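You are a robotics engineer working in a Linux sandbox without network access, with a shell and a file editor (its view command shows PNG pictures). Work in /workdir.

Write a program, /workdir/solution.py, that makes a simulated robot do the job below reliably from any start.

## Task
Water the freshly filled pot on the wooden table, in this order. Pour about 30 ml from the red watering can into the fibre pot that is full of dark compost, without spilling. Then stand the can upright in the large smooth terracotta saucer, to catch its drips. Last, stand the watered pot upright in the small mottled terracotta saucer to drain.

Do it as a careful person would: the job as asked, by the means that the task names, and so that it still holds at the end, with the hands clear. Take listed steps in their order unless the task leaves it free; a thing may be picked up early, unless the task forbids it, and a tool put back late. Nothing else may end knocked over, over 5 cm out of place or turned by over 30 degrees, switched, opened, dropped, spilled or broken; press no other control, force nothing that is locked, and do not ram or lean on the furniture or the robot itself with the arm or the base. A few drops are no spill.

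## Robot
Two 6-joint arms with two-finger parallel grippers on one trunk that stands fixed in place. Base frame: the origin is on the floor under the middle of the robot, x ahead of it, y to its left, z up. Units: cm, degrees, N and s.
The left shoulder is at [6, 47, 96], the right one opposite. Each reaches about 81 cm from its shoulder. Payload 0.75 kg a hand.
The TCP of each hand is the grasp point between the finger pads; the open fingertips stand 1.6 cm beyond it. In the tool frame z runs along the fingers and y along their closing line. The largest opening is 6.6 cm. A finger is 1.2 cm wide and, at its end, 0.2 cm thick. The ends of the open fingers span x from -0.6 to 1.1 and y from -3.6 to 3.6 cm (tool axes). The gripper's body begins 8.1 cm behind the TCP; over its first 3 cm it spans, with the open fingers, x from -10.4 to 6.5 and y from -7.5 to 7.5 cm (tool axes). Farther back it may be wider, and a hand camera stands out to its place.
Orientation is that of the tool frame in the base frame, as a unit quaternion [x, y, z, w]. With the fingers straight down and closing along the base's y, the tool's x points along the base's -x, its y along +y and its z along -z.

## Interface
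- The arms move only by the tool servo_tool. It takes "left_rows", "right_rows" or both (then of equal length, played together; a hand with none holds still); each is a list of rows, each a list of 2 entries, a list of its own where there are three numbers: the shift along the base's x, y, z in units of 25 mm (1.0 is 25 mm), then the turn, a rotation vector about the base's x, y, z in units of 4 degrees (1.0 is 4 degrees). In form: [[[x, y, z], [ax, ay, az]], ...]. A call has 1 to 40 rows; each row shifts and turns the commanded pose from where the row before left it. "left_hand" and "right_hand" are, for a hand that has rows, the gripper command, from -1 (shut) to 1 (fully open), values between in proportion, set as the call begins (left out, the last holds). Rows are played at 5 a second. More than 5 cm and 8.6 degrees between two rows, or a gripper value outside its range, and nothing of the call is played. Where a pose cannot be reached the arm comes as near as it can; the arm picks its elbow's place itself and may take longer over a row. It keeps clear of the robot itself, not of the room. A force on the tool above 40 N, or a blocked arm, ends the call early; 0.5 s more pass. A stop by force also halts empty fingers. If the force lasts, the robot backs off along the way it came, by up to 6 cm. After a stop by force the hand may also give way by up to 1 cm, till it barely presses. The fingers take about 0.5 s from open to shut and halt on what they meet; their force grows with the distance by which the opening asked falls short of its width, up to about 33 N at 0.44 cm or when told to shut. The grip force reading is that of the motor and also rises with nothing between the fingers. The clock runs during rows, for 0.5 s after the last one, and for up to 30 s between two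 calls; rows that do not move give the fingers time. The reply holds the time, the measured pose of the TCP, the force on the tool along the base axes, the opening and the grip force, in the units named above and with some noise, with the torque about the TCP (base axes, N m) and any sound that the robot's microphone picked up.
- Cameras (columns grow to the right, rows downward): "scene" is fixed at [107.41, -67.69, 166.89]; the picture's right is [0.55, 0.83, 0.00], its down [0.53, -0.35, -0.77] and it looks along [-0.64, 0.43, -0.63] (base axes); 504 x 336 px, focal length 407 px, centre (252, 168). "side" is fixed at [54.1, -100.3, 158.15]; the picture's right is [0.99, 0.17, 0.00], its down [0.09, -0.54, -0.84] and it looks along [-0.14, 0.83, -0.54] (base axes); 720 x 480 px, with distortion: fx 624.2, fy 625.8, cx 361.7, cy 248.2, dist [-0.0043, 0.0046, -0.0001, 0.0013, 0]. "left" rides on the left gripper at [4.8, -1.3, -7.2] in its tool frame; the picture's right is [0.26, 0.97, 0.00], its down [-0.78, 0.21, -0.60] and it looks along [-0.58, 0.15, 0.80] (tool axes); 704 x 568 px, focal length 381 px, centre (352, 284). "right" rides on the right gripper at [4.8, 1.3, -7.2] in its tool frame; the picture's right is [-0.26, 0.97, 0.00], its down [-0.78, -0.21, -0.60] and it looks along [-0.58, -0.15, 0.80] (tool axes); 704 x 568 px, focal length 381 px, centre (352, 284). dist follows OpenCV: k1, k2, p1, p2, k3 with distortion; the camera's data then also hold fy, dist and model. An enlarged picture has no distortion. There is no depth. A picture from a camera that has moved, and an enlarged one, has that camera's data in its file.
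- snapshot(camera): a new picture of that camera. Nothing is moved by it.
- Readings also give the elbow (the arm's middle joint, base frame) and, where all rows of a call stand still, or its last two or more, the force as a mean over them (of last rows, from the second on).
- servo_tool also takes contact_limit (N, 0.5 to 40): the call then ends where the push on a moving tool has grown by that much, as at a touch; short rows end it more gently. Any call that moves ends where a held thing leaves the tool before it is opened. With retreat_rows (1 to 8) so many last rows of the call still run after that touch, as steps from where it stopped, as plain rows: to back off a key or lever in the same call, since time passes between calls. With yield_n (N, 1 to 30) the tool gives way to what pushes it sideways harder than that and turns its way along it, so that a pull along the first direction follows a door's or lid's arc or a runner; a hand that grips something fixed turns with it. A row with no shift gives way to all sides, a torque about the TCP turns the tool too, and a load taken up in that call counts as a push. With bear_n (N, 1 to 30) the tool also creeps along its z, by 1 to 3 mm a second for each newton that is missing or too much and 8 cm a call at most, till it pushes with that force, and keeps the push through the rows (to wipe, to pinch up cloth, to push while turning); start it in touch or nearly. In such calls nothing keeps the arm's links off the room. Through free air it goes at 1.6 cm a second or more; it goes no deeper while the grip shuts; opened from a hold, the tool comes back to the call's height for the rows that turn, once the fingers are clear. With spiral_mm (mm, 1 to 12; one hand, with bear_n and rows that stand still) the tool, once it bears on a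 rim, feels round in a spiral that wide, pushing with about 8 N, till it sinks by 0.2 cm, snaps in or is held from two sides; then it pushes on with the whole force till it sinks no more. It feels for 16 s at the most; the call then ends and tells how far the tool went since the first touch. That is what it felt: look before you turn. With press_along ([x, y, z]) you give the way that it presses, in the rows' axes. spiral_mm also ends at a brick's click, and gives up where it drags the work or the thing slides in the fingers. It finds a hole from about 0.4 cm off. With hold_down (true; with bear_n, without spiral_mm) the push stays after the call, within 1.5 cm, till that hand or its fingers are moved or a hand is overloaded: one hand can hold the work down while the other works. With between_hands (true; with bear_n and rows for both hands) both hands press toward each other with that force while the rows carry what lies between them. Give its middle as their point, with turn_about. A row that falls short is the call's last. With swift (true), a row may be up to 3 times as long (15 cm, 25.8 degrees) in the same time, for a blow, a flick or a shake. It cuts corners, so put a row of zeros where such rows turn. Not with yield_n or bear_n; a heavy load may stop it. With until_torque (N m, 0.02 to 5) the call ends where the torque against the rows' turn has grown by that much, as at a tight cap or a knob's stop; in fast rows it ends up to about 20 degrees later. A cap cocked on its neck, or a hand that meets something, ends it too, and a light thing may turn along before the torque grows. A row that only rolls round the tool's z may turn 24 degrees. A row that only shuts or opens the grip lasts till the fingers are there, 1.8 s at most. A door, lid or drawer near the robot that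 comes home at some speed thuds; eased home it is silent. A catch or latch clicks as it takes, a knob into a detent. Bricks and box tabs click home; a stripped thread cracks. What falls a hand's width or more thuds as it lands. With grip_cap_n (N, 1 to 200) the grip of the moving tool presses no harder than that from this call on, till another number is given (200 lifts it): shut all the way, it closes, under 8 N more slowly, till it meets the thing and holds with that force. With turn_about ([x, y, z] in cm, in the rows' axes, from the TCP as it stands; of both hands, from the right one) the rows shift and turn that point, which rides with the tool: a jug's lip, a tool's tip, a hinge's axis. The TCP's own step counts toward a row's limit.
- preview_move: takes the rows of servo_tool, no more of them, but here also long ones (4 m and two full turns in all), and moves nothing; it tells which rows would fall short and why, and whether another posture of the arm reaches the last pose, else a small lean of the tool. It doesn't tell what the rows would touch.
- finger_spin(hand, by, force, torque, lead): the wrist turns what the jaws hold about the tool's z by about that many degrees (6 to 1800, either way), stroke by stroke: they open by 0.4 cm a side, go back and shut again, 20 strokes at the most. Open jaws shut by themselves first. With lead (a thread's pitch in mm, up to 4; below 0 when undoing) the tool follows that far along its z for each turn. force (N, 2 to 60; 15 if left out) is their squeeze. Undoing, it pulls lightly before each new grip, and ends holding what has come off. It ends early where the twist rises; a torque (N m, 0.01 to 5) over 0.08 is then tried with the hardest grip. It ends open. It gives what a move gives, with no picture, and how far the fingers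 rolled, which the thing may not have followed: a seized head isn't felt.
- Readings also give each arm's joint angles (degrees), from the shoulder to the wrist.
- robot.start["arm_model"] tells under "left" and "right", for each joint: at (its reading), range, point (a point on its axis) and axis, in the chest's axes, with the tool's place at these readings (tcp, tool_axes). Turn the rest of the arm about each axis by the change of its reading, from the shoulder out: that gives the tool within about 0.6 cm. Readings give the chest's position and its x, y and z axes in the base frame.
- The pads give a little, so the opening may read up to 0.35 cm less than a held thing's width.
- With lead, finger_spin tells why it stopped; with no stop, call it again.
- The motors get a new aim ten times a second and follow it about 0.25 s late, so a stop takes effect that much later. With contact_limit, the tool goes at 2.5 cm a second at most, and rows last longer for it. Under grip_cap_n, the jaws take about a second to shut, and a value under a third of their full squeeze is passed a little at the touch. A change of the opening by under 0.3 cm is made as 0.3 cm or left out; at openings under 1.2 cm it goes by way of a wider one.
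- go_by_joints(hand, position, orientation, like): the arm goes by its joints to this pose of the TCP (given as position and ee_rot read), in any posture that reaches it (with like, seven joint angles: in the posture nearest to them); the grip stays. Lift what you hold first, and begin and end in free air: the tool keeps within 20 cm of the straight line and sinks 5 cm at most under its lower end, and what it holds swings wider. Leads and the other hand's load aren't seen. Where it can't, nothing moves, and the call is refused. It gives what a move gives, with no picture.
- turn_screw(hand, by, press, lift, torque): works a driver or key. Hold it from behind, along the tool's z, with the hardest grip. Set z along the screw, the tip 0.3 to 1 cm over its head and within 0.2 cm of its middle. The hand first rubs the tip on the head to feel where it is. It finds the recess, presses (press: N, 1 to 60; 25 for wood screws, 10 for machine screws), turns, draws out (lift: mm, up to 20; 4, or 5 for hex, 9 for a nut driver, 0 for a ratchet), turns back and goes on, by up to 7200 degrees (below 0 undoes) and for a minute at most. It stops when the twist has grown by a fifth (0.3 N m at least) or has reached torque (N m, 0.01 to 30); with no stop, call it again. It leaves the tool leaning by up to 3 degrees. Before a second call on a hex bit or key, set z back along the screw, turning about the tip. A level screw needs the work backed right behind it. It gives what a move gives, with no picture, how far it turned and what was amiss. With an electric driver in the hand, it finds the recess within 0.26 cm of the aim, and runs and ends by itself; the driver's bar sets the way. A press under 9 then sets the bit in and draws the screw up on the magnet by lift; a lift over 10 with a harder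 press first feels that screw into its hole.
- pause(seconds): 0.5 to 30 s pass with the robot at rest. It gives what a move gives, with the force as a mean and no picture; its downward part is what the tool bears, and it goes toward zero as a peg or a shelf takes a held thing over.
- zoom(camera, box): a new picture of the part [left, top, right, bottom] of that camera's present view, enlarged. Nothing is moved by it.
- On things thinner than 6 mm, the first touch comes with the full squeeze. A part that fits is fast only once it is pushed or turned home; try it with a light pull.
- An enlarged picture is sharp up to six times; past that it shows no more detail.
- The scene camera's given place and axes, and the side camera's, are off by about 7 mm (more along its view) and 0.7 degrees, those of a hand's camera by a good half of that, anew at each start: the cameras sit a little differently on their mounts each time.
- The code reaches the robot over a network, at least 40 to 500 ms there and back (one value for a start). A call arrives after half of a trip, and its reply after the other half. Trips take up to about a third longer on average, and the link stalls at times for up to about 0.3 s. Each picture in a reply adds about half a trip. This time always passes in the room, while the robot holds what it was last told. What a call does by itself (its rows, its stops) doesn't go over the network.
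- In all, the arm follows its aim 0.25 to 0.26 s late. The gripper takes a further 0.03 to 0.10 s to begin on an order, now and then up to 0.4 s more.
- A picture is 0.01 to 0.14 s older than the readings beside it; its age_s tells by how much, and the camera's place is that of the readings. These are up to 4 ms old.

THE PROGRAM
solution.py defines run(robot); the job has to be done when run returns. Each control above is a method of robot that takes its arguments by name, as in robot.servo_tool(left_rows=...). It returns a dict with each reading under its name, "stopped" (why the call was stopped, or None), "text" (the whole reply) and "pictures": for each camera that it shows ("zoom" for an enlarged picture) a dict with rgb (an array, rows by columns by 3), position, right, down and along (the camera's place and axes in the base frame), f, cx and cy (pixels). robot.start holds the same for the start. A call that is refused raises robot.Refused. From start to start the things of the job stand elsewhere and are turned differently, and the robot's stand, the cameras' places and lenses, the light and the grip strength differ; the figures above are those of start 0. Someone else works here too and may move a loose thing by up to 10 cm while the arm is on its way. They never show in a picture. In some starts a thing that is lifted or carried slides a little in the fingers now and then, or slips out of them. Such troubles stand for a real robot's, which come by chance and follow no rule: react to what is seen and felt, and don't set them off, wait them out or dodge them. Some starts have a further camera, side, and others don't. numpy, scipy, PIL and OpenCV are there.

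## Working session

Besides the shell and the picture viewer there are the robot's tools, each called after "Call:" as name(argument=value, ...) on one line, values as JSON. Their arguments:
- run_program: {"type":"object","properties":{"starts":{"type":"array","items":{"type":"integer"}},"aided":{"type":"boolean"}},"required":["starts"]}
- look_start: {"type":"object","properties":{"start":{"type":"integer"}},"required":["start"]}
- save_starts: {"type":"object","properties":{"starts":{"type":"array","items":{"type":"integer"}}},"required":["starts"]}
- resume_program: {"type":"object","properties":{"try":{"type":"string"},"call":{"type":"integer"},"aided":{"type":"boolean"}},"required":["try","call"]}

Start 0 reads:
time: 0.0
left_position: [27.13, 10.27, 112.89]
left_ee_rot: [0.0, 1.0, 0.005, -0.003]
left_force: [0.4, 0.4, 0.3]
left_wrist_torque: [0.01, 0.02, -0.02]
left_grip_width: 6.59
left_grasp_force: 0.1
left_joint angles: [60.1, 16.5, 0.0, 54.4, 0.1, 109.8, 60.0]
left_elbow: [13.11, 34.6, 123.09]
right_position: [25.79, -65.12, 112.02]
right_ee_rot: [0.001, 1.0, 0.008, -0.011]
right_force: [-0.2, -0.3, -0.3]
right_wrist_torque: [0.01, 0.02, 0.02]
right_grip_width: 6.59
right_grasp_force: 0.1
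right_joint angles: [-42.4, -15.2, 0.0, 94.7, -0.1, 102.0, -42.3]
right_elbow: [4.4, -45.61, 126.5]
chest position: [-0.0, 0.0, 95.99]
chest axes: [[1.0, 0.0, 0.0], [0.0, 1.0, 0.0], [0.0, 0.0, 1.0]]
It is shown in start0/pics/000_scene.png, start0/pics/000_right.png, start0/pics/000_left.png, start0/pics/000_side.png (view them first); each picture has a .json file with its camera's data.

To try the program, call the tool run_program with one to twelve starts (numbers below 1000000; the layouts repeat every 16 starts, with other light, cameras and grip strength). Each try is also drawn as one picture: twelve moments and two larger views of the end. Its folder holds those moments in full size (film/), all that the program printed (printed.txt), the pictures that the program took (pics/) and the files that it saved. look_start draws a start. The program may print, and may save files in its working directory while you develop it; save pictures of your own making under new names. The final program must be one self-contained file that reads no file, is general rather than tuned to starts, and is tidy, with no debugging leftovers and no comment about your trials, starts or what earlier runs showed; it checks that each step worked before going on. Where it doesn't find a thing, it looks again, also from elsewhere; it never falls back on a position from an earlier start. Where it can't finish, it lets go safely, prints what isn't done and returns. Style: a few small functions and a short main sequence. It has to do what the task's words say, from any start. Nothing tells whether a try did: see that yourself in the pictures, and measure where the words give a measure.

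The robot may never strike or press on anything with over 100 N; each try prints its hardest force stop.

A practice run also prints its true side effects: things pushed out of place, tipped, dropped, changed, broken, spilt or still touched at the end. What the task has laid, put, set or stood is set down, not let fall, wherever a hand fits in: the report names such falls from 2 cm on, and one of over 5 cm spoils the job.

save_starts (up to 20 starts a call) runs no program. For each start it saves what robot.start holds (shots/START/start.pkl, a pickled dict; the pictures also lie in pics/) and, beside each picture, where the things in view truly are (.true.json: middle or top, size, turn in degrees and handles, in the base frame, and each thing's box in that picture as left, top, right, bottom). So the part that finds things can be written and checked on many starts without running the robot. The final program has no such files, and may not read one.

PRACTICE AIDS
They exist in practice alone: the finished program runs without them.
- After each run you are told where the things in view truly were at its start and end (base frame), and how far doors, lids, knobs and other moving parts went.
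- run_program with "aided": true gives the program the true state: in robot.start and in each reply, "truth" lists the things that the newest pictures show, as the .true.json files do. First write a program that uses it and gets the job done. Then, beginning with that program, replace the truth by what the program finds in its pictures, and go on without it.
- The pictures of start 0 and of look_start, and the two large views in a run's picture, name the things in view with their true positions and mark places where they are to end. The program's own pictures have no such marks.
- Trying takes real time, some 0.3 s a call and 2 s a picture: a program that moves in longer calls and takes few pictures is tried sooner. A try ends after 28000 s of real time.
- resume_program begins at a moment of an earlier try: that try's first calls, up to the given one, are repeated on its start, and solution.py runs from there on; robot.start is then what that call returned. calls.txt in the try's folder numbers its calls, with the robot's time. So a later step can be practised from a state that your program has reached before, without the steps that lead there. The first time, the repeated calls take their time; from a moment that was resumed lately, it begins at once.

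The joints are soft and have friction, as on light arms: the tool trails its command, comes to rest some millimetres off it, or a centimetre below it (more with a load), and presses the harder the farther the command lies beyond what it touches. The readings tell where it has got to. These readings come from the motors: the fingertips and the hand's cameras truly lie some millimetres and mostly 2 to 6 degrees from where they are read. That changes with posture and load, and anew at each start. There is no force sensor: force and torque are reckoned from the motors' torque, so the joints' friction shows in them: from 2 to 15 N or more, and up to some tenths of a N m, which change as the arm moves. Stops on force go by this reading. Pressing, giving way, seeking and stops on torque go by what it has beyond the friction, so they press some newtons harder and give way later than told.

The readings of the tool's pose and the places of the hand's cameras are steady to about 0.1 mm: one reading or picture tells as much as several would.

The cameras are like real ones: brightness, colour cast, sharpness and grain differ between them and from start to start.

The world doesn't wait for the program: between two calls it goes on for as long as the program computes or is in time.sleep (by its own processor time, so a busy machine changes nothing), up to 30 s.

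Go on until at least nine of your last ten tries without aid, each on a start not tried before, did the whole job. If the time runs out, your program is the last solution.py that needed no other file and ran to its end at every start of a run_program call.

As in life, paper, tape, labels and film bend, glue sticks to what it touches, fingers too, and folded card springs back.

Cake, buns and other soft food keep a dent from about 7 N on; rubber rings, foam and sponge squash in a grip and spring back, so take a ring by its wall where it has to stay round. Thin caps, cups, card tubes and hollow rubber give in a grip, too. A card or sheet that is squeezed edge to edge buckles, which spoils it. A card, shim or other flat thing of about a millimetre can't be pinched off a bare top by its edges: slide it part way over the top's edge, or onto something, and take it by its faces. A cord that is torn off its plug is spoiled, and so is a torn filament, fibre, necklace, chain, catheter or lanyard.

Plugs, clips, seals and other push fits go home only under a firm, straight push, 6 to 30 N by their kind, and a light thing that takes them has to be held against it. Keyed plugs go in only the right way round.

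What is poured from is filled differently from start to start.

```bash
cd /workdir; ls -laR . | head -50; cat start0/pics/*.json; nproc; free -g; python3 -c "import numpy, scipy, cv2, PIL; print(numpy.__version__, scipy.__version__, cv2.__version__, PIL.__version__)"; python3 --version
```

```text
.:
total 16
drwxr-xr-x  4 agent agent 4096 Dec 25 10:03 .
drwxr-xr-x 22 root  root  4096 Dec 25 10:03 ..
drwxr-xr-x  2 agent agent 4096 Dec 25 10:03 pics
drwxr-xr-x  3 agent agent 4096 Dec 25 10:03 start0

./pics:
total 8
drwxr-xr-x 2 agent agent 4096 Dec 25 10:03 .
drwxr-xr-x 4 agent agent 4096 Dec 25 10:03 ..

./start0:
total 12
drwxr-xr-x 3 agent agent 4096 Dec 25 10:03 .
drwxr-xr-x 4 agent agent 4096 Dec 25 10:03 ..
drwxr-xr-x 2 agent agent 4096 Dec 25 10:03 pics

./start0/pics:
total 1824
drwxr-xr-x 2 agent agent   4096 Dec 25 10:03 .
drwxr-xr-x 3 agent agent   4096 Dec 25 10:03 ..
-rw-r--r-- 1 agent agent    195 Jan  1  1970 000_left.json
-rw-r--r-- 1 agent agent 474247 Jan  1  1970 000_left.png
-rw-r--r-- 1 agent agent    197 Jan  1  1970 000_right.json
-rw-r--r-- 1 agent agent 589687 Jan  1  1970 000_right.png
-rw-r--r-- 1 agent agent    197 Jan  1  1970 000_scene.json
-rw-r--r-- 1 agent agent 274046 Jan  1  1970 000_scene.png
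-rw-r--r-- 1 agent agent    269 Jan  1  1970 000_side.json
-rw-r--r-- 1 agent agent 501562 Jan  1  1970 000_side.png
{"position": [22.29, 8.96, 120.12], "right": [-0.2549, 0.9669, 0.0122], "down": [0.7794, 0.1979, 0.5945], "along": [0.5724, 0.1611, -0.8041], "f": 381.3, "cx": 352.0, "cy": 284.0, "age_s": 0.033}{"position": [21.1, -63.79, 119.38], "right": [0.2589, 0.9658, 0.0124], "down": [0.7868, -0.2183, 0.5773], "along": [0.5603, -0.1397, -0.8164], "f": 381.3, "cx": 352.0, "cy": 284.0, "age_s": 0.035}{"position": [107.41, -67.69, 166.89], "right": [0.5544, 0.8323, 0.0], "down": [0.5265, -0.3507, -0.7745], "along": [-0.6446, 0.4293, -0.6326], "f": 407.1, "cx": 252.0, "cy": 168.0, "age_s": 0.055}{"position": [54.1, -100.3, 158.15], "right": [0.9862, 0.1658, 0.0], "down": [0.09, -0.535, -0.84], "along": [-0.1393, 0.8284, -0.5425], "f": 624.2, "cx": 361.7, "cy": 248.2, "fy": 625.8, "dist": [-0.0043, 0.0046, -0.0001, 0.0013, 0], "model": "radial", "age_s": 0.066}2
               total        used        free      shared  buff/cache   available
Mem:               3           0           3           0           0           3
Swap:              0           0           0
2.3.5 1.16.1 4.12.0 12.3.0
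Python 3.13.15
```

View /workdir/start0/pics/000_scene.png

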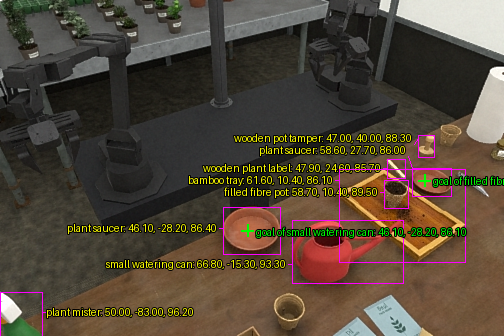

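View /workdir/start0/pics/000_side.png

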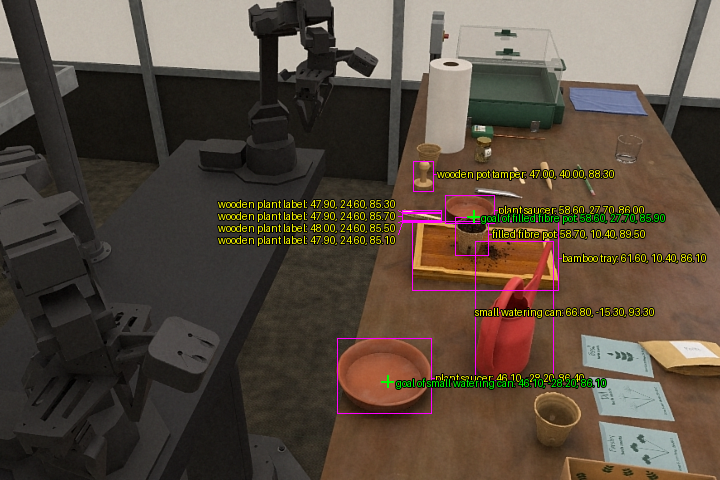

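View /workdir/start0/pics/000_left.png

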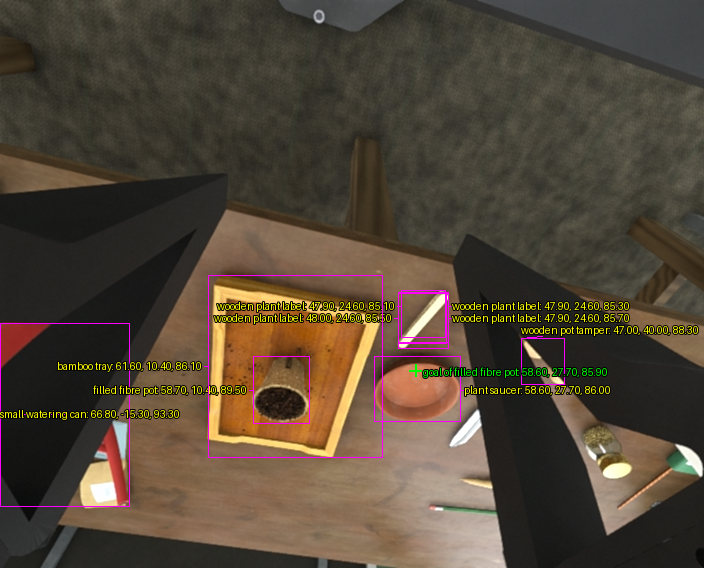

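View /workdir/start0/pics/000_right.png

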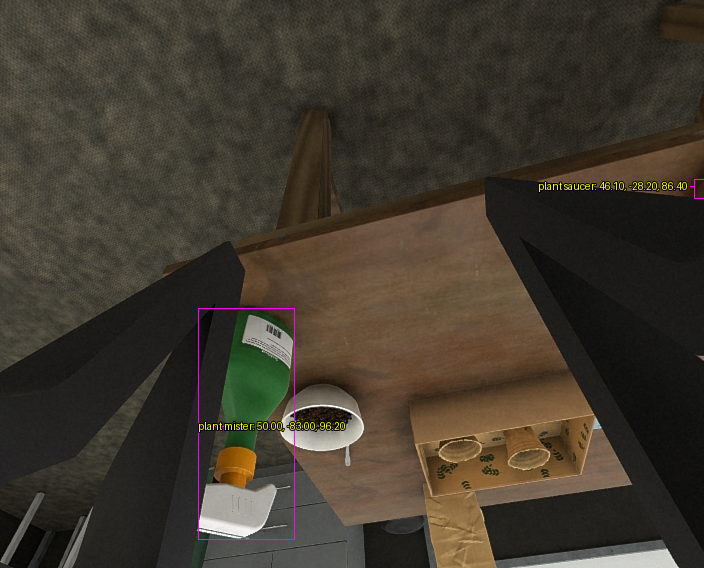

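Call:
save_starts(starts=[0,1,2,3,4,5,6,7,8,9,10,11,12,13,14,15,16,17,18,19])

```text
shots/0: start.pkl, pics/000_scene.true.json, pics/000_right.true.json, pics/000_left.true.json, pics/000_side.true.json
shots/1: start.pkl, pics/000_scene.true.json, pics/000_right.true.json, pics/000_left.true.json, pics/000_side.true.json
shots/2: start.pkl, pics/000_scene.true.json, pics/000_right.true.json, pics/000_left.true.json, pics/000_side.true.json
shots/3: start.pkl, pics/000_scene.true.json, pics/000_right.true.json, pics/000_left.true.json, pics/000_side.true.json
shots/4: start.pkl, pics/000_scene.true.json, pics/000_right.true.json, pics/000_left.true.json, pics/000_side.true.json
shots/5: start.pkl, pics/000_scene.true.json, pics/000_right.true.json, pics/000_left.true.json, pics/000_side.true.json
shots/6: start.pkl, pics/000_scene.true.json, pics/000_right.true.json, pics/000_left.true.json, pics/000_side.true.json
shots/7: start.pkl, pics/000_scene.true.json, pics/000_right.true.json, pics/000_left.true.json, pics/000_side.true.json
shots/8: start.pkl, pics/000_scene.true.json, pics/000_right.true.json, pics/000_left.true.json, pics/000_side.true.json
shots/9: start.pkl, pics/000_scene.true.json, pics/000_right.true.json, pics/000_left.true.json, pics/000_side.true.json
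shots/10: start.pkl, pics/000_scene.true.json, pics/000_right.true.json, pics/000_left.true.json, pics/000_side.true.json
shots/11: start.pkl, pics/000_scene.true.json, pics/000_right.true.json, pics/000_left.true.json, pics/000_side.true.json
shots/12: start.pkl, pics/000_scene.true.json, pics/000_right.true.json, pics/000_left.true.json, pics/000_side.true.json
shots/13: start.pkl, pics/000_scene.true.json, pics/000_right.true.json, pics/000_left.true.json, pics/000_side.true.json
shots/14: start.pkl, pics/000_scene.true.json, pics/000_right.true.json, pics/000_left.true.json, pics/000_side.true.json
shots/15: start.pkl, pics/000_scene.true.json, pics/000_right.true.json, pics/000_left.true.json, pics/000_side.true.json
shots/16: start.pkl, pics/000_scene.true.json, pics/000_right.true.json, pics/000_left.true.json, pics/000_side.true.json
shots/17: start.pkl, pics/000_scene.true.json, pics/000_right.true.json, pics/000_left.true.json, pics/000_side.true.json
shots/18: start.pkl, pics/000_scene.true.json, pics/000_right.true.json, pics/000_left.true.json, pics/000_side.true.json
shots/19: start.pkl, pics/000_scene.true.json, pics/000_right.true.json, pics/000_left.true.json, pics/000_side.true.json
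```

```bash
cd /workdir; ls shots/0 shots/0/pics; cat shots/0/pics/000_scene.true.json; echo; python3 -c "
import pickle,pprint
s=pickle.load(open('shots/0/start.pkl','rb'))
for k,v in s.items():
    if k=='pictures':
        for c,p in v.items(): print(c,{a:(b if a!='rgb' else b.shape) for a,b in p.items()})
    else: print(k); pprint.pprint(v,width=200)
"
```

```text
shots/0:
pics
start.pkl

shots/0/pics:
000_left.json
000_left.png
000_left.true.json
000_right.json
000_right.png
000_right.true.json
000_scene.json
000_scene.png
000_scene.true.json
000_side.json
000_side.png
000_side.true.json
{"time_s": 0.0, "things": [{"name": "small watering can", "centre": [66.8, -15.3, 93.3], "size": [25.2, 8.2, 16.6], "yaw": -114.0, "tilt": 0, "foot_top_z": [85.0, 101.6], "handles": [[64.5, -20.4, 100.9]], "box": [292, 220, 403, 283]}, {"name": "filled fibre pot", "centre": [58.7, 10.4, 89.5], "size": [6.2, 6.2, 5.9], "yaw": 136.0, "tilt": 0, "foot_top_z": [86.5, 92.4], "box": [384, 180, 408, 208]}, {"name": "plant saucer", "centre": [46.1, -28.2, 86.4], "size": [15.0, 15.0, 2.8], "yaw": -178.0, "tilt": 0, "foot_top_z": [85.0, 87.8], "box": [223, 207, 280, 254]}, {"name": "plant saucer", "centre": [58.6, 27.7, 86.0], "size": [11.2, 11.2, 2.1], "yaw": -180.0, "tilt": 0, "foot_top_z": [85.0, 87.1], "box": [412, 168, 451, 196]}, {"name": "plant mister", "centre": [50.0, -83.0, 96.2], "size": [9.9, 5.2, 22.5], "yaw": 30.0, "tilt": 0, "foot_top_z": [85.0, 107.5], "box": [0, 292, 42, 336]}, {"name": "wooden plant label", "centre": [47.9, 24.6, 85.7], "size": [9.1, 1.0, 0.2], "yaw": 165.0, "tilt": 0, "foot_top_z": [85.6, 85.8], "box": [387, 159, 405, 178]}, {"name": "wooden plant label", "centre": [48.0, 24.6, 85.5], "size": [9.1, 1.0, 0.2], "yaw": 165.0, "tilt": 0, "foot_top_z": [85.4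, 85.6]}, {"name": "wooden plant label", "centre": [47.9, 24.6, 85.3], "size": [9.1, 1.0, 0.2], "yaw": 165.0, "tilt": 0, "foot_top_z": [85.2, 85.4]}, {"name": "wooden plant label", "centre": [47.9, 24.6, 85.1], "size": [9.1, 1.0, 0.2], "yaw": 166.0, "tilt": 0, "foot_top_z": [85.0, 85.2]}, {"name": "bamboo tray", "centre": [61.6, 10.4, 86.1], "size": [18.6, 27.9, 2.3], "yaw": 92.0, "tilt": 0, "foot_top_z": [85.0, 87.3], "box": [339, 169, 465, 262]}, {"name": "wooden pot tamper", "centre": [47.0, 40.0, 88.3], "size": [4.8, 4.8, 6.6], "yaw": 90.0, "tilt": 0, "foot_top_z": [85.0, 91.6], "box": [418, 135, 434, 157]}]}
stopped
None
text
('time: 0.0\n'
 'left_position: [27.13, 10.27, 112.89]\n'
 'left_ee_rot: [0.0, 1.0, 0.005, -0.003]\n'
 'left_force: [0.4, 0.4, 0.3]\n'
 'left_wrist_torque: [0.01, 0.02, -0.02]\n'
 'left_grip_width: 6.59\n'
 'left_grasp_force: 0.1\n'
 'left_joint angles: [60.1, 16.5, 0.0, 54.4, 0.1, 109.8, 60.0]\n'
 'left_elbow: [13.11, 34.6, 123.09]\n'
 'right_position: [25.79, -65.12, 112.02]\n'
 'right_ee_rot: [0.001, 1.0, 0.008, -0.011]\n'
 'right_force: [-0.2, -0.3, -0.3]\n'
 'right_wrist_torque: [0.01, 0.02, 0.02]\n'
 'right_grip_width: 6.59\n'
 'right_grasp_force: 0.1\n'
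 'right_joint angles: [-42.4, -15.2, 0.0, 94.7, -0.1, 102.0, -42.3]\n'
 'right_elbow: [4.4, -45.61, 126.5]\n'
 'chest position: [-0.0, 0.0, 95.99]\n'
 'chest axes: [[1.0, 0.0, 0.0], [0.0, 1.0, 0.0], [0.0, 0.0, 1.0]]')
time
0.0
left_position
[27.13, 10.27, 112.89]
left_ee_rot
[0.0, 1.0, 0.005, -0.003]
left_force
[0.4, 0.4, 0.3]
left_wrist_torque
[0.01, 0.02, -0.02]
left_grip_width
6.59
left_grasp_force
0.1
left_joint angles
[60.1, 16.5, 0.0, 54.4, 0.1, 109.8, 60.0]
left_elbow
[13.11, 34.6, 123.09]
right_position
[25.79, -65.12, 112.02]
right_ee_rot
[0.001, 1.0, 0.008, -0.011]
right_force
[-0.2, -0.3, -0.3]
right_wrist_torque
[0.01, 0.02, 0.02]
right_grip_width
6.59
right_grasp_force
0.1
right_joint angles
[-42.4, -15.2, 0.0, 94.7, -0.1, 102.0, -42.3]
right_elbow
[4.4, -45.61, 126.5]
chest position
[-0.0, 0.0, 95.99]
chest axes
[[1.0, 0.0, 0.0], [0.0, 1.0, 0.0], [0.0, 0.0, 1.0]]
scene {'position': array([107.41, -67.69, 166.89]), 'right': array([0.5544, 0.8323, 0.    ]), 'down': array([ 0.5265, -0.3507, -0.7745]), 'along': array([-0.6446,  0.4293, -0.6326]), 'f': 407.1, 'cx': 252.0, 'cy': 168.0, 'age_s': 0.055, 'rgb': (336, 504, 3)}
right {'position': array([ 21.1 , -63.79, 119.38]), 'right': array([0.2589, 0.9658, 0.0124]), 'down': array([ 0.7868, -0.2183,  0.5773]), 'along': array([ 0.5603, -0.1397, -0.8164]), 'f': 381.3, 'cx': 352.0, 'cy': 284.0, 'age_s': 0.035, 'rgb': (568, 704, 3)}
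left {'position': array([ 22.29,   8.96, 120.12]), 'right': array([-0.2549,  0.9669,  0.0122]), 'down': array([0.7794, 0.1979, 0.5945]), 'along': array([ 0.5724,  0.1611, -0.8041]), 'f': 381.3, 'cx': 352.0, 'cy': 284.0, 'age_s': 0.033, 'rgb': (568, 704, 3)}
side {'position': array([  54.1 , -100.3 ,  158.15]), 'right': array([0.9862, 0.1658, 0.    ]), 'down': array([ 0.09 , -0.535, -0.84 ]), 'along': array([-0.1393,  0.8284, -0.5425]), 'f': 624.2, 'cx': 361.7, 'cy': 248.2, 'fy': 625.8, 'dist': array([-0.0043,  0.0046, -0.0001,  0.0013,  0.    ]), 'model': 'radial', 'age_s': 0.066, 'rgb': (480, 720, 3)}
arm_model
{'left': {'at': [60.06, 16.55, 0.0, 54.36, 0.06, 109.77, 60.02],
          'axis': [[0.0, 0.0, -1.0], [0.8666, 0.499, 0.0], [0.0, 0.0, 0.0], [0.8666, 0.499, 0.0], [-0.4716, 0.8189, -0.327], [0.8667, 0.4988, -0.001], [0.0068, -0.0098, 0.9999]],
          'point': [[6.0, 47.0, -4.8], [6.0, 47.0, 0.0], [6.0, 47.0, 0.0], [13.11, 34.65, 27.06], [22.54, 18.27, 33.6], [27.26, 10.08, 36.87], [27.19, 10.18, 26.4]],
          'range': [[-175.0, 175.0], [-104.0, 70.0], [0.0, 0.0], [2.0, 178.0], [-175.0, 175.0], [-105.0, 126.0], [-175.0, 175.0]],
          'slides': [False, False, False, False, False, False, False],
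          'tcp': [27.13, 10.28, 16.9],
          'tool_axes': [[-1.0, 0.0003, 0.006], [0.0004, 1.0, 0.0098], [-0.006, 0.0098, -0.9999]]},
 'right': {'at': [-42.35, -15.25, 0.0, 94.73, -0.11, 102.05, -42.29],
           'axis': [[0.0, 0.0, 1.0], [0.6737, 0.739, 0.0], [0.0, 0.0, 0.0], [0.6737, 0.739, 0.0], [0.7266, -0.6624, 0.1826], [0.674, 0.7388, -0.0018], [-0.0209, 0.0166, -0.9996]],
           'point': [[6.0, -47.0, -4.81], [6.0, -47.0, 0.0], [6.0, -47.0, 0.0], [4.42, -45.56, 30.51], [18.95, -58.8, 34.16], [26.21, -65.43, 35.99], [25.99, -65.25, 25.52]],
           'range': [[-175.0, 175.0], [-104.0, 70.0], [0.0, 0.0], [2.0, 178.0], [-175.0, 175.0], [-105.0, 126.0], [-175.0, 175.0]],
           'slides': [False, False, False, False, False, False, False],
           'tcp': [25.8, -65.1, 16.02],
           'tool_axes': [[-0.9998, 0.0021, 0.0201], [0.0024, 0.9999, 0.0165], [-0.0201, 0.0166, -0.9997]]}}
```

```bash
cd /workdir; cat > tab.py <<'E'
import json,glob,pickle,sys
for s in range(20):
    st=pickle.load(open(f'shots/{s}/start.pkl','rb'))
    th={}
    for f in glob.glob(f'shots/{s}/pics/*.true.json'):
        for t in json.load(open(f))['things']:
            th[(t['name'],tuple(t['centre']))]=t
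    print('START',s,list(st['pictures']),'L',st['left_position'],'R',st['right_position'],'chest',st['chest position'], 'scene',st['pictures']['scene']['position'],st['pictures']['scene']['f'])
    for k,t in sorted(th.items()):
        if 'label' in t['name']: continue
        print('   ',t['name'],t['centre'],t['size'],t['yaw'],t['foot_top_z'],t.get('handles',''))
E
python3 tab.py
```

```text
START 0 ['scene', 'right', 'left', 'side'] L [27.13, 10.27, 112.89] R [25.79, -65.12, 112.02] chest [-0.0, 0.0, 95.99] scene [107.41 -67.69 166.89] 407.1
    bamboo tray [61.6, 10.4, 86.1] [18.6, 27.9, 2.3] 92.0 [85.0, 87.3] 
    filled fibre pot [58.7, 10.4, 89.5] [6.2, 6.2, 5.9] 136.0 [86.5, 92.4] 
    plant mister [50.0, -83.0, 96.2] [9.9, 5.2, 22.5] 30.0 [85.0, 107.5] 
    plant saucer [46.1, -28.2, 86.4] [15.0, 15.0, 2.8] -178.0 [85.0, 87.8] 
    plant saucer [58.6, 27.7, 86.0] [11.2, 11.2, 2.1] -180.0 [85.0, 87.1] 
    small watering can [66.8, -15.3, 93.3] [25.2, 8.2, 16.6] -114.0 [85.0, 101.6] [[64.5, -20.4, 100.9]]
    wooden pot tamper [47.0, 40.0, 88.3] [4.8, 4.8, 6.6] 90.0 [85.0, 91.6] 
START 1 ['scene', 'right', 'left', 'side'] L [30.59, 17.83, 112.97] R [27.03, -63.73, 112.02] chest [-0.02, 0.0, 96.01] scene [ 95.09  15.84 180.72] 415.8
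    bamboo tray [51.6, 10.5, 86.1] [18.6, 27.9, 2.3] 92.0 [85.0, 87.3] 
    bowl of vermiculite [57.0, -80.0, 87.5] [11.6, 11.3, 5.1] 90.0 [85.0, 90.1] 
    empty fibre pot [37.5, 50.0, 87.9] [6.2, 6.2, 5.9] 150.0 [85.0, 90.9] 
    filled fibre pot [48.7, 10.5, 89.5] [6.2, 6.2, 5.9] 136.0 [86.5, 92.4] 
    plant mister [40.0, -83.0, 96.2] [9.9, 5.2, 22.5] 30.0 [85.0, 107.5] Traceback (most recent call last):
  File "/workdir/tab.py", line 11, in <module>
    print('   ',t['name'],t['centre'],t['size'],t['yaw'],t['foot_top_z'],t.get('handles',''))
                                      ~^^^^^^^^
KeyError: 'size'
```

```bash
cd /workdir; mkdir -p my; python3 -c "
from PIL import Image
for k in range(2):
    W=Image.new('RGB',(504*3,336*3))
    for i in range(9):
        s=k*9+i
        W.paste(Image.open(f'shots/{s}/pics/000_scene.png'),((i%3)*504,(i//3)*336))
    W.save(f'my/scenes{k}.png')
"
```

```text
(no output)
```

```bash
cd /workdir; cat > tab.py <<'E'
import json,glob,pickle,sys
for s in range(20):
    st=pickle.load(open(f'shots/{s}/start.pkl','rb'))
    th={}
    for f in glob.glob(f'shots/{s}/pics/*.true.json'):
        for t in json.load(open(f))['things']:
            k=(t['name'],tuple(t.get('centre',t.get('top',[]))))
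            if k not in th or 'size' in t: th[k]=t
    print('START',s,'side' in st['pictures'],'L',st['left_position'],'R',st['right_position'],'ch',st['chest position'][2], 'scene',st['pictures']['scene']['position'],st['pictures']['scene']['f'])
    for k,t in sorted(th.items()):
        if not any(w in t['name'] for w in ['can','saucer','filled','tray']): continue
        if 'size' not in t: print('   ',t); continue
        print('   ',t['name'][:14],t['centre'],t['size'],t['yaw'],t['foot_top_z'],t.get('handles',''))
E
python3 tab.py
```

```text
START 0 True L [27.13, 10.27, 112.89] R [25.79, -65.12, 112.02] ch 95.99 scene [107.41 -67.69 166.89] 407.1
    bamboo tray [61.6, 10.4, 86.1] [18.6, 27.9, 2.3] 92.0 [85.0, 87.3] 
    filled fibre p [58.7, 10.4, 89.5] [6.2, 6.2, 5.9] 136.0 [86.5, 92.4] 
    plant saucer [46.1, -28.2, 86.4] [15.0, 15.0, 2.8] -178.0 [85.0, 87.8] 
    plant saucer [58.6, 27.7, 86.0] [11.2, 11.2, 2.1] -180.0 [85.0, 87.1] 
    small watering [66.8, -15.3, 93.3] [25.2, 8.2, 16.6] -114.0 [85.0, 101.6] [[64.5, -20.4, 100.9]]
START 1 True L [30.59, 17.83, 112.97] R [27.03, -63.73, 112.02] ch 96.01 scene [ 95.09  15.84 180.72] 415.8
    bamboo tray [51.6, 10.5, 86.1] [18.6, 27.9, 2.3] 92.0 [85.0, 87.3] 
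    filled fibre p [48.7, 10.5, 89.5] [6.2, 6.2, 5.9] 136.0 [86.5, 92.4] 
    plant saucer [38.4, -19.8, 86.4] [15.0, 15.0, 2.8] 90.0 [85.0, 87.8] 
    plant saucer [51.5, 29.1, 86.0] [11.2, 11.2, 2.1] -3.0 [85.0, 87.1] 
    small watering [56.5, -13.9, 93.3] [25.2, 8.2, 16.6] 107.0 [85.0, 101.6] [[54.8, -8.6, 100.9]]
START 2 True L [27.57, 9.03, 112.87] R [23.9, -67.19, 115.03] ch 96.01 scene [ 97.95 -84.72 154.32] 427.8
    bamboo tray [56.6, 0.4, 86.1] [18.6, 27.9, 2.3] 92.0 [85.0, 87.3] 
    filled fibre p [53.7, 0.4, 89.5] [6.2, 6.2, 5.9] 136.0 [86.5, 92.4] 
    plant saucer [42.4, -20.1, 86.4] [15.0, 15.0, 2.8] 164.0 [85.0, 87.8] 
    plant saucer [57.3, 19.3, 86.0] [11.2, 11.2, 2.1] -164.0 [85.0, 87.1] 
    small watering [66.9, -24.9, 93.3] [25.2, 8.2, 16.6] -85.0 [85.0, 101.6] [[67.4, -30.4, 100.9]]
START 3 True L [27.27, 9.89, 112.88] R [24.89, -66.11, 112.12] ch 95.98 scene [ 36.49 -99.78 158.28] 461.6
    bamboo tray [61.6, 5.4, 86.1] [18.6, 27.9, 2.3] 92.0 [85.0, 87.3] 
    filled fibre p [58.7, 5.4, 89.5] [6.2, 6.2, 5.9] 136.0 [86.5, 92.4] 
    plant saucer [46.9, -25.2, 86.4] [15.0, 15.0, 2.8] 77.0 [85.0, 87.8] 
    plant saucer [61.5, 24.6, 86.0] [11.2, 11.2, 2.1] 8.0 [85.0, 87.1] 
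    small watering [62.0, -25.3, 93.3] [25.2, 8.2, 16.6] 90.0 [85.0, 101.6] [[62.0, -19.8, 100.9]]
START 4 True L [26.27, 12.3, 112.94] R [25.28, -65.77, 114.48] ch 96.0 scene [  5.81 -77.37 175.2 ] 326.9
    bamboo tray [56.6, 5.4, 86.1] [18.6, 27.9, 2.3] 92.0 [85.0, 87.3] 
    filled fibre p [53.7, 5.4, 89.5] [6.2, 6.2, 5.9] 136.0 [86.5, 92.4] 
    plant saucer [42.4, -19.8, 86.4] [15.0, 15.0, 2.8] 99.0 [85.0, 87.8] 
    plant saucer [60.2, 25.3, 86.0] [11.2, 11.2, 2.1] 92.0 [85.0, 87.1] 
    small watering [57.0, -25.3, 93.3] [25.2, 8.2, 16.6] 90.0 [85.0, 101.6] [[57.0, -19.8, 100.9]]
START 5 True L [27.6, 8.97, 112.87] R [25.83, -65.16, 112.53] ch 96.0 scene [ 79.28  48.76 163.84] 334.4
    bamboo tray [56.6, 5.5, 86.1] [18.6, 27.9, 2.3] 92.0 [85.0, 87.3] 
    filled fibre p [53.7, 5.5, 89.5] [6.2, 6.2, 5.9] 136.0 [86.5, 92.4] 
    plant saucer [42.6, -13.9, 86.4] [15.0, 15.0, 2.8] 176.0 [85.0, 87.8] 
    plant saucer [55.0, 23.0, 86.0] [11.2, 11.2, 2.1] 90.0 [85.0, 87.1] 
    small watering [60.1, -20.5, 93.3] [25.2, 8.2, 16.6] 103.0 [85.0, 101.6] [[58.8, -15.1, 100.9]]
START 6 True L [28.14, 7.15, 112.81] R [22.91, -67.81, 112.17] ch 96.01 scene [ 94.05 -51.11 184.9 ] 387.3
    bamboo tray [61.6, 0.5, 86.1] [18.6, 27.9, 2.3] 92.0 [85.0, 87.3] 
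    filled fibre p [58.7, 0.5, 89.5] [6.2, 6.2, 5.9] 136.0 [86.5, 92.4] 
    plant saucer [46.5, -32.6, 86.4] [15.0, 15.0, 2.8] 176.0 [85.0, 87.8] 
    plant saucer [64.1, 18.8, 86.0] [11.2, 11.2, 2.1] -156.0 [85.0, 87.1] 
    small watering [62.0, -30.3, 93.3] [25.2, 8.2, 16.6] 90.0 [85.0, 101.6] [[62.0, -24.8, 100.9]]
START 7 True L [26.48, 11.84, 112.94] R [26.74, -64.07, 112.09] ch 95.99 scene [ 83.57 -55.92 186.91] 461.6
    bamboo tray [56.6, 10.5, 86.1] [18.6, 27.9, 2.3] 92.0 [85.0, 87.3] 
    filled fibre p [53.7, 10.5, 89.5] [6.2, 6.2, 5.9] 136.0 [86.5, 92.4] 
    plant saucer [41.8, -17.6, 86.4] [15.0, 15.0, 2.8] -83.0 [85.0, 87.8] 
    plant saucer [61.6, 30.6, 86.0] [11.2, 11.2, 2.1] -95.0 [85.0, 87.1] 
    small watering [57.0, -20.3, 93.3] [25.2, 8.2, 16.6] 90.0 [85.0, 101.6] [[57.0, -14.8, 100.9]]
START 8 True L [26.79, 11.08, 112.91] R [27.27, -63.41, 112.07] ch 96.0 scene [ 88.37 -83.25 154.63] 446.0
    bamboo tray [51.6, 10.4, 86.1] [18.6, 27.9, 2.3] 92.0 [85.0, 87.3] 
    filled fibre p [48.7, 10.4, 89.5] [6.2, 6.2, 5.9] 136.0 [86.5, 92.4] 
    plant saucer [38.8, -8.9, 86.4] [15.0, 15.0, 2.8] 0.0 [85.0, 87.8] 
    plant saucer [53.7, 28.2, 86.0] [11.2, 11.2, 2.1] -6.0 [85.0, 87.1] 
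    small watering [52.0, -20.3, 93.3] [25.2, 8.2, 16.6] 90.0 [85.0, 101.6] [[52.0, -14.8, 100.9]]
START 9 True L [27.92, 7.81, 112.82] R [23.0, -67.77, 112.41] ch 95.99 scene [112.84 -54.53 160.64] 410.4
    bamboo tray [56.6, 0.4, 86.1] [18.6, 27.9, 2.3] 92.0 [85.0, 87.3] 
    filled fibre p [53.7, 0.4, 89.5] [6.2, 6.2, 5.9] 136.0 [86.5, 92.4] 
    plant saucer [42.4, -35.7, 86.4] [15.0, 15.0, 2.8] -100.0 [85.0, 87.8] 
    plant saucer [55.0, 18.0, 86.0] [11.2, 11.2, 2.1] 90.0 [85.0, 87.1] 
    small watering [55.8, -18.8, 93.3] [25.2, 8.2, 16.6] -14.0 [85.0, 101.6] [[61.2, -20.1, 100.9]]
START 10 True L [27.4, 9.7, 112.88] R [25.12, -65.82, 112.29] ch 95.99 scene [ 97.17 -43.25 183.04] 385.0
    bamboo tray [61.6, 5.4, 86.1] [18.6, 27.9, 2.3] 92.0 [85.0, 87.3] 
    filled fibre p [58.7, 5.4, 89.5] [6.2, 6.2, 5.9] 136.0 [86.5, 92.4] 
    plant saucer [46.8, -20.6, 86.4] [15.0, 15.0, 2.8] 161.0 [85.0, 87.8] 
    plant saucer [59.7, 24.0, 86.0] [11.2, 11.2, 2.1] -83.0 [85.0, 87.1] 
    small watering [62.0, -25.3, 93.3] [25.2, 8.2, 16.6] 90.0 [85.0, 101.6] [[62.0, -19.8, 100.9]]
START 11 True L [26.92, 10.78, 112.85] R [26.66, -64.26, 114.35] ch 96.0 scene [113.37 -52.56 155.59] 385.0
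    bamboo tray [51.6, 10.5, 86.1] [18.6, 27.9, 2.3] 92.0 [85.0, 87.3] 
    filled fibre p [48.7, 10.5, 89.5] [6.2, 6.2, 5.9] 136.0 [86.5, 92.4] 
    plant saucer [37.2, -19.2, 86.4] [15.0, 15.0, 2.8] -85.0 [85.0, 87.8] 
    plant saucer [52.5, 28.2, 86.0] [11.2, 11.2, 2.1] -101.0 [85.0, 87.1] 
    small watering [54.4, -14.8, 93.3] [25.2, 8.2, 16.6] -103.0 [85.0, 101.6] [[53.1, -20.2, 100.9]]
START 12 True L [26.29, 12.38, 115.16] R [25.14, -65.83, 112.2] ch 96.0 scene [101.18  -2.77 179.87] 439.9
    bamboo tray [56.6, 5.4, 86.1] [18.6, 27.9, 2.3] 92.0 [85.0, 87.3] 
    filled fibre p [53.7, 5.4, 89.5] [6.2, 6.2, 5.9] 136.0 [86.5, 92.4] 
    plant saucer [42.8, -19.7, 86.4] [15.0, 15.0, 2.8] 7.0 [85.0, 87.8] 
    plant saucer [53.8, 24.2, 86.0] [11.2, 11.2, 2.1] 85.0 [85.0, 87.1] 
    small watering [57.0, -25.3, 93.3] [25.2, 8.2, 16.6] 90.0 [85.0, 101.6] [[57.0, -19.8, 100.9]]
START 13 True L [27.37, 9.62, 112.85] R [24.92, -66.02, 112.26] ch 95.99 scene [113.11 -34.42 172.69] 398.1
    bamboo tray [61.6, 5.4, 86.1] [18.6, 27.9, 2.3] 92.0 [85.0, 87.3] 
    filled fibre p [58.7, 5.4, 89.5] [6.2, 6.2, 5.9] 136.0 [86.5, 92.4] 
    plant saucer [48.8, -22.6, 86.4] [15.0, 15.0, 2.8] -1.0 [85.0, 87.8] 
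    plant saucer [60.0, 23.0, 86.0] [11.2, 11.2, 2.1] 90.0 [85.0, 87.1] 
    small watering [62.0, -25.3, 93.3] [25.2, 8.2, 16.6] 90.0 [85.0, 101.6] [[62.0, -19.8, 100.9]]
START 14 True L [27.74, 8.62, 112.89] R [23.24, -67.67, 112.32] ch 95.98 scene [ 67.95 -86.97 172.5 ] 450.0
    bamboo tray [61.6, 0.5, 86.1] [18.6, 27.9, 2.3] 92.0 [85.0, 87.3] 
    filled fibre p [58.7, 0.5, 89.5] [6.2, 6.2, 5.9] 136.0 [86.5, 92.4] 
    plant saucer [46.1, -30.6, 86.4] [15.0, 15.0, 2.8] -96.0 [85.0, 87.8] 
    plant saucer [61.5, 19.9, 86.0] [11.2, 11.2, 2.1] 97.0 [85.0, 87.1] 
    small watering [62.0, -30.3, 93.3] [25.2, 8.2, 16.6] 90.0 [85.0, 101.6] [[62.0, -24.8, 100.9]]
START 15 True L [26.8, 11.17, 112.86] R [24.55, -66.43, 112.25] ch 96.01 scene [107.34  -1.79 178.29] 451.2
    bamboo tray [56.6, 5.4, 86.1] [18.6, 27.9, 2.3] 92.0 [85.0, 87.3] 
    filled fibre p [53.7, 5.4, 89.5] [6.2, 6.2, 5.9] 136.0 [86.5, 92.4] 
    plant saucer [40.4, -28.5, 86.4] [15.0, 15.0, 2.8] -90.0 [85.0, 87.8] 
    plant saucer [56.2, 24.2, 86.0] [11.2, 11.2, 2.1] -172.0 [85.0, 87.1] 
    small watering [63.2, -20.8, 93.3] [25.2, 8.2, 16.6] -66.0 [85.0, 101.6] [[65.4, -25.9, 100.9]]
START 16 True L [27.54, 9.14, 112.89] R [25.8, -65.11, 111.93] ch 96.01 scene [ 97.78  43.74 215.71] 443.0
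    bamboo tray [61.6, 10.5, 86.1] [18.6, 27.9, 2.3] 92.0 [85.0, 87.3] 
    filled fibre p [58.7, 10.5, 89.5] [6.2, 6.2, 5.9] 136.0 [86.5, 92.4] 
    plant saucer [46.1, -28.2, 86.4] [15.0, 15.0, 2.8] -178.0 [85.0, 87.8] 
    plant saucer [58.6, 27.7, 86.0] [11.2, 11.2, 2.1] -180.0 [85.0, 87.1] 
    small watering [66.8, -15.3, 93.3] [25.2, 8.2, 16.6] -114.0 [85.0, 101.6] [[64.5, -20.4, 100.9]]
START 17 True L [30.24, 18.46, 112.99] R [27.03, -63.72, 112.06] ch 96.0 scene [ 82.88  40.77 174.33] 352.6
    bamboo tray [51.6, 10.4, 86.1] [18.6, 27.9, 2.3] 92.0 [85.0, 87.3] 
    filled fibre p [48.7, 10.4, 89.5] [6.2, 6.2, 5.9] 136.0 [86.5, 92.4] 
    plant saucer [38.4, -19.8, 86.4] [15.0, 15.0, 2.8] 90.0 [85.0, 87.8] 
    plant saucer [51.5, 29.1, 86.0] [11.2, 11.2, 2.1] -3.0 [85.0, 87.1] 
    small watering [56.5, -13.9, 93.3] [25.2, 8.2, 16.6] 107.0 [85.0, 101.6] [[54.8, -8.7, 100.9]]
START 18 True L [27.6, 8.97, 112.85] R [23.85, -67.15, 112.28] ch 96.0 scene [103.73  37.57 154.82] 403.3
    bamboo tray [56.6, 0.5, 86.1] [18.6, 27.9, 2.3] 92.0 [85.0, 87.3] 
    filled fibre p [53.7, 0.5, 89.5] [6.2, 6.2, 5.9] 136.0 [86.5, 92.4] 
    plant saucer [42.4, -20.1, 86.4] [15.0, 15.0, 2.8] 164.0 [85.0, 87.8] 
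    plant saucer [57.3, 19.3, 86.0] [11.2, 11.2, 2.1] -164.0 [85.0, 87.1] 
    small watering [66.9, -24.9, 93.3] [25.2, 8.2, 16.6] -85.0 [85.0, 101.6] [[67.4, -30.4, 100.9]]
START 19 True L [26.45, 11.88, 112.92] R [24.87, -66.12, 112.16] ch 96.0 scene [ 86.55 -79.68 169.16] 461.6
    bamboo tray [61.6, 5.4, 86.1] [18.6, 27.9, 2.3] 92.0 [85.0, 87.3] 
    filled fibre p [58.7, 5.4, 89.5] [6.2, 6.2, 5.9] 136.0 [86.5, 92.4] 
    plant saucer [46.9, -25.2, 86.4] [15.0, 15.0, 2.8] 77.0 [85.0, 87.8] 
    plant saucer [61.5, 24.6, 86.0] [11.2, 11.2, 2.1] 8.0 [85.0, 87.1] 
    small watering [62.0, -25.3, 93.3] [25.2, 8.2, 16.6] 90.0 [85.0, 101.6] [[62.0, -19.8, 100.9]]
```

View /workdir/my/scenes0.png

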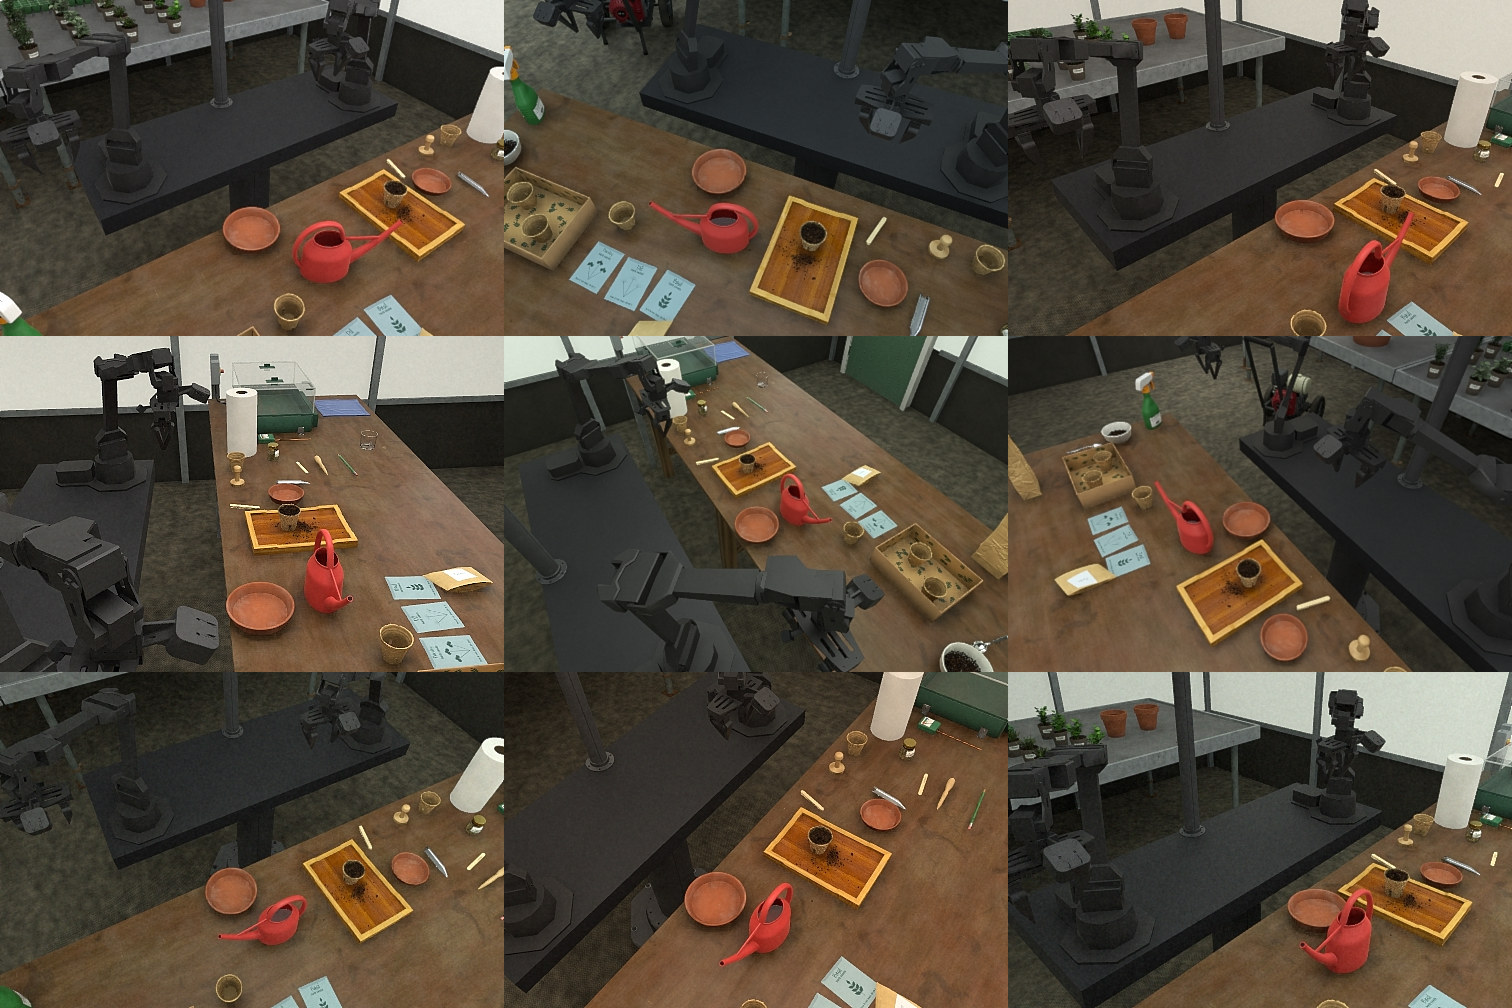

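View /workdir/my/scenes1.png

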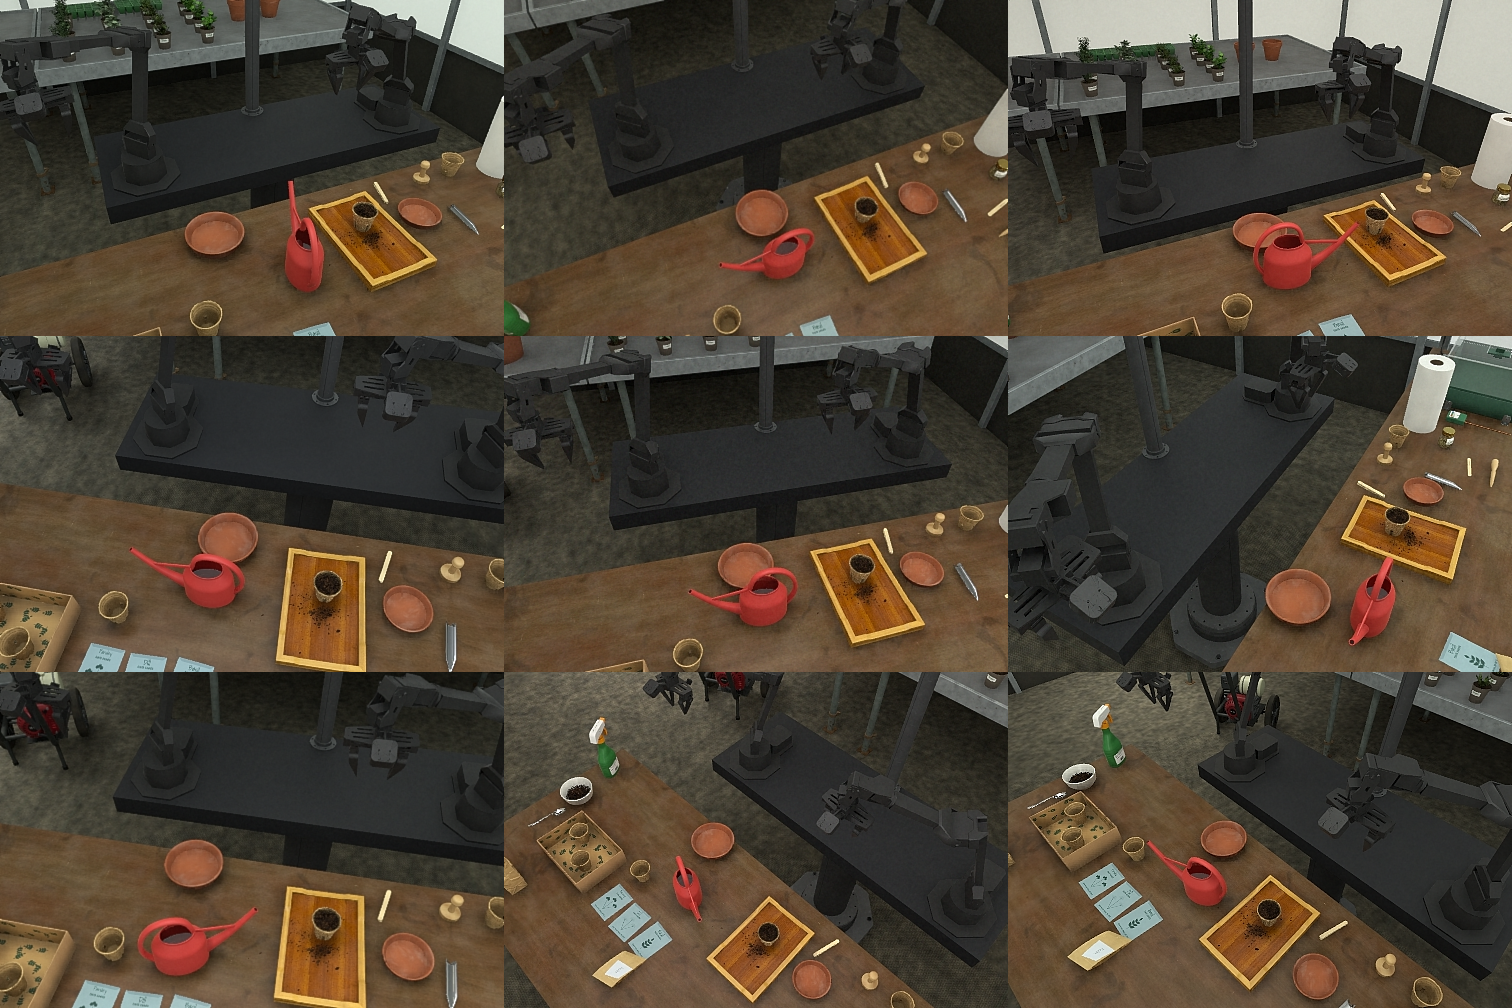

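```bash
cd /workdir; cat > solution.py <<'E'
import numpy as np, pickle, json
def run(robot):
    s=robot.start
    print(json.dumps(s.get('truth'),indent=0)[:6000].replace('\n',' '))
    print([a for a in dir(robot) if not a.startswith('_')])
    r=robot.zoom(camera='scene',box=[285,205,410,290]); print(r['text']); print({k:(v if k!='rgb' else v.shape) for k,v in r['pictures']['zoom'].items()})
    r=robot.zoom(camera='side',box=[440,230,590,390])
    r=robot.zoom(camera='side',box=[430,190,520,270])
    r=robot.servo_tool(right_rows=[[[0,0.5,0.2],[0,0,0]]]*10); print(r['text']); print(r.keys(), r['pictures'].keys())
    r=robot.pause(seconds=1); print(r['text']); print(r['pictures'].keys())
    r=robot.preview_move(right_rows=[[[12,0.5,0.2],[0,0,0]]]*2); print(r)
    r=robot.snapshot(camera='right'); print(r['text'])
E
```

```text
(no output)
```

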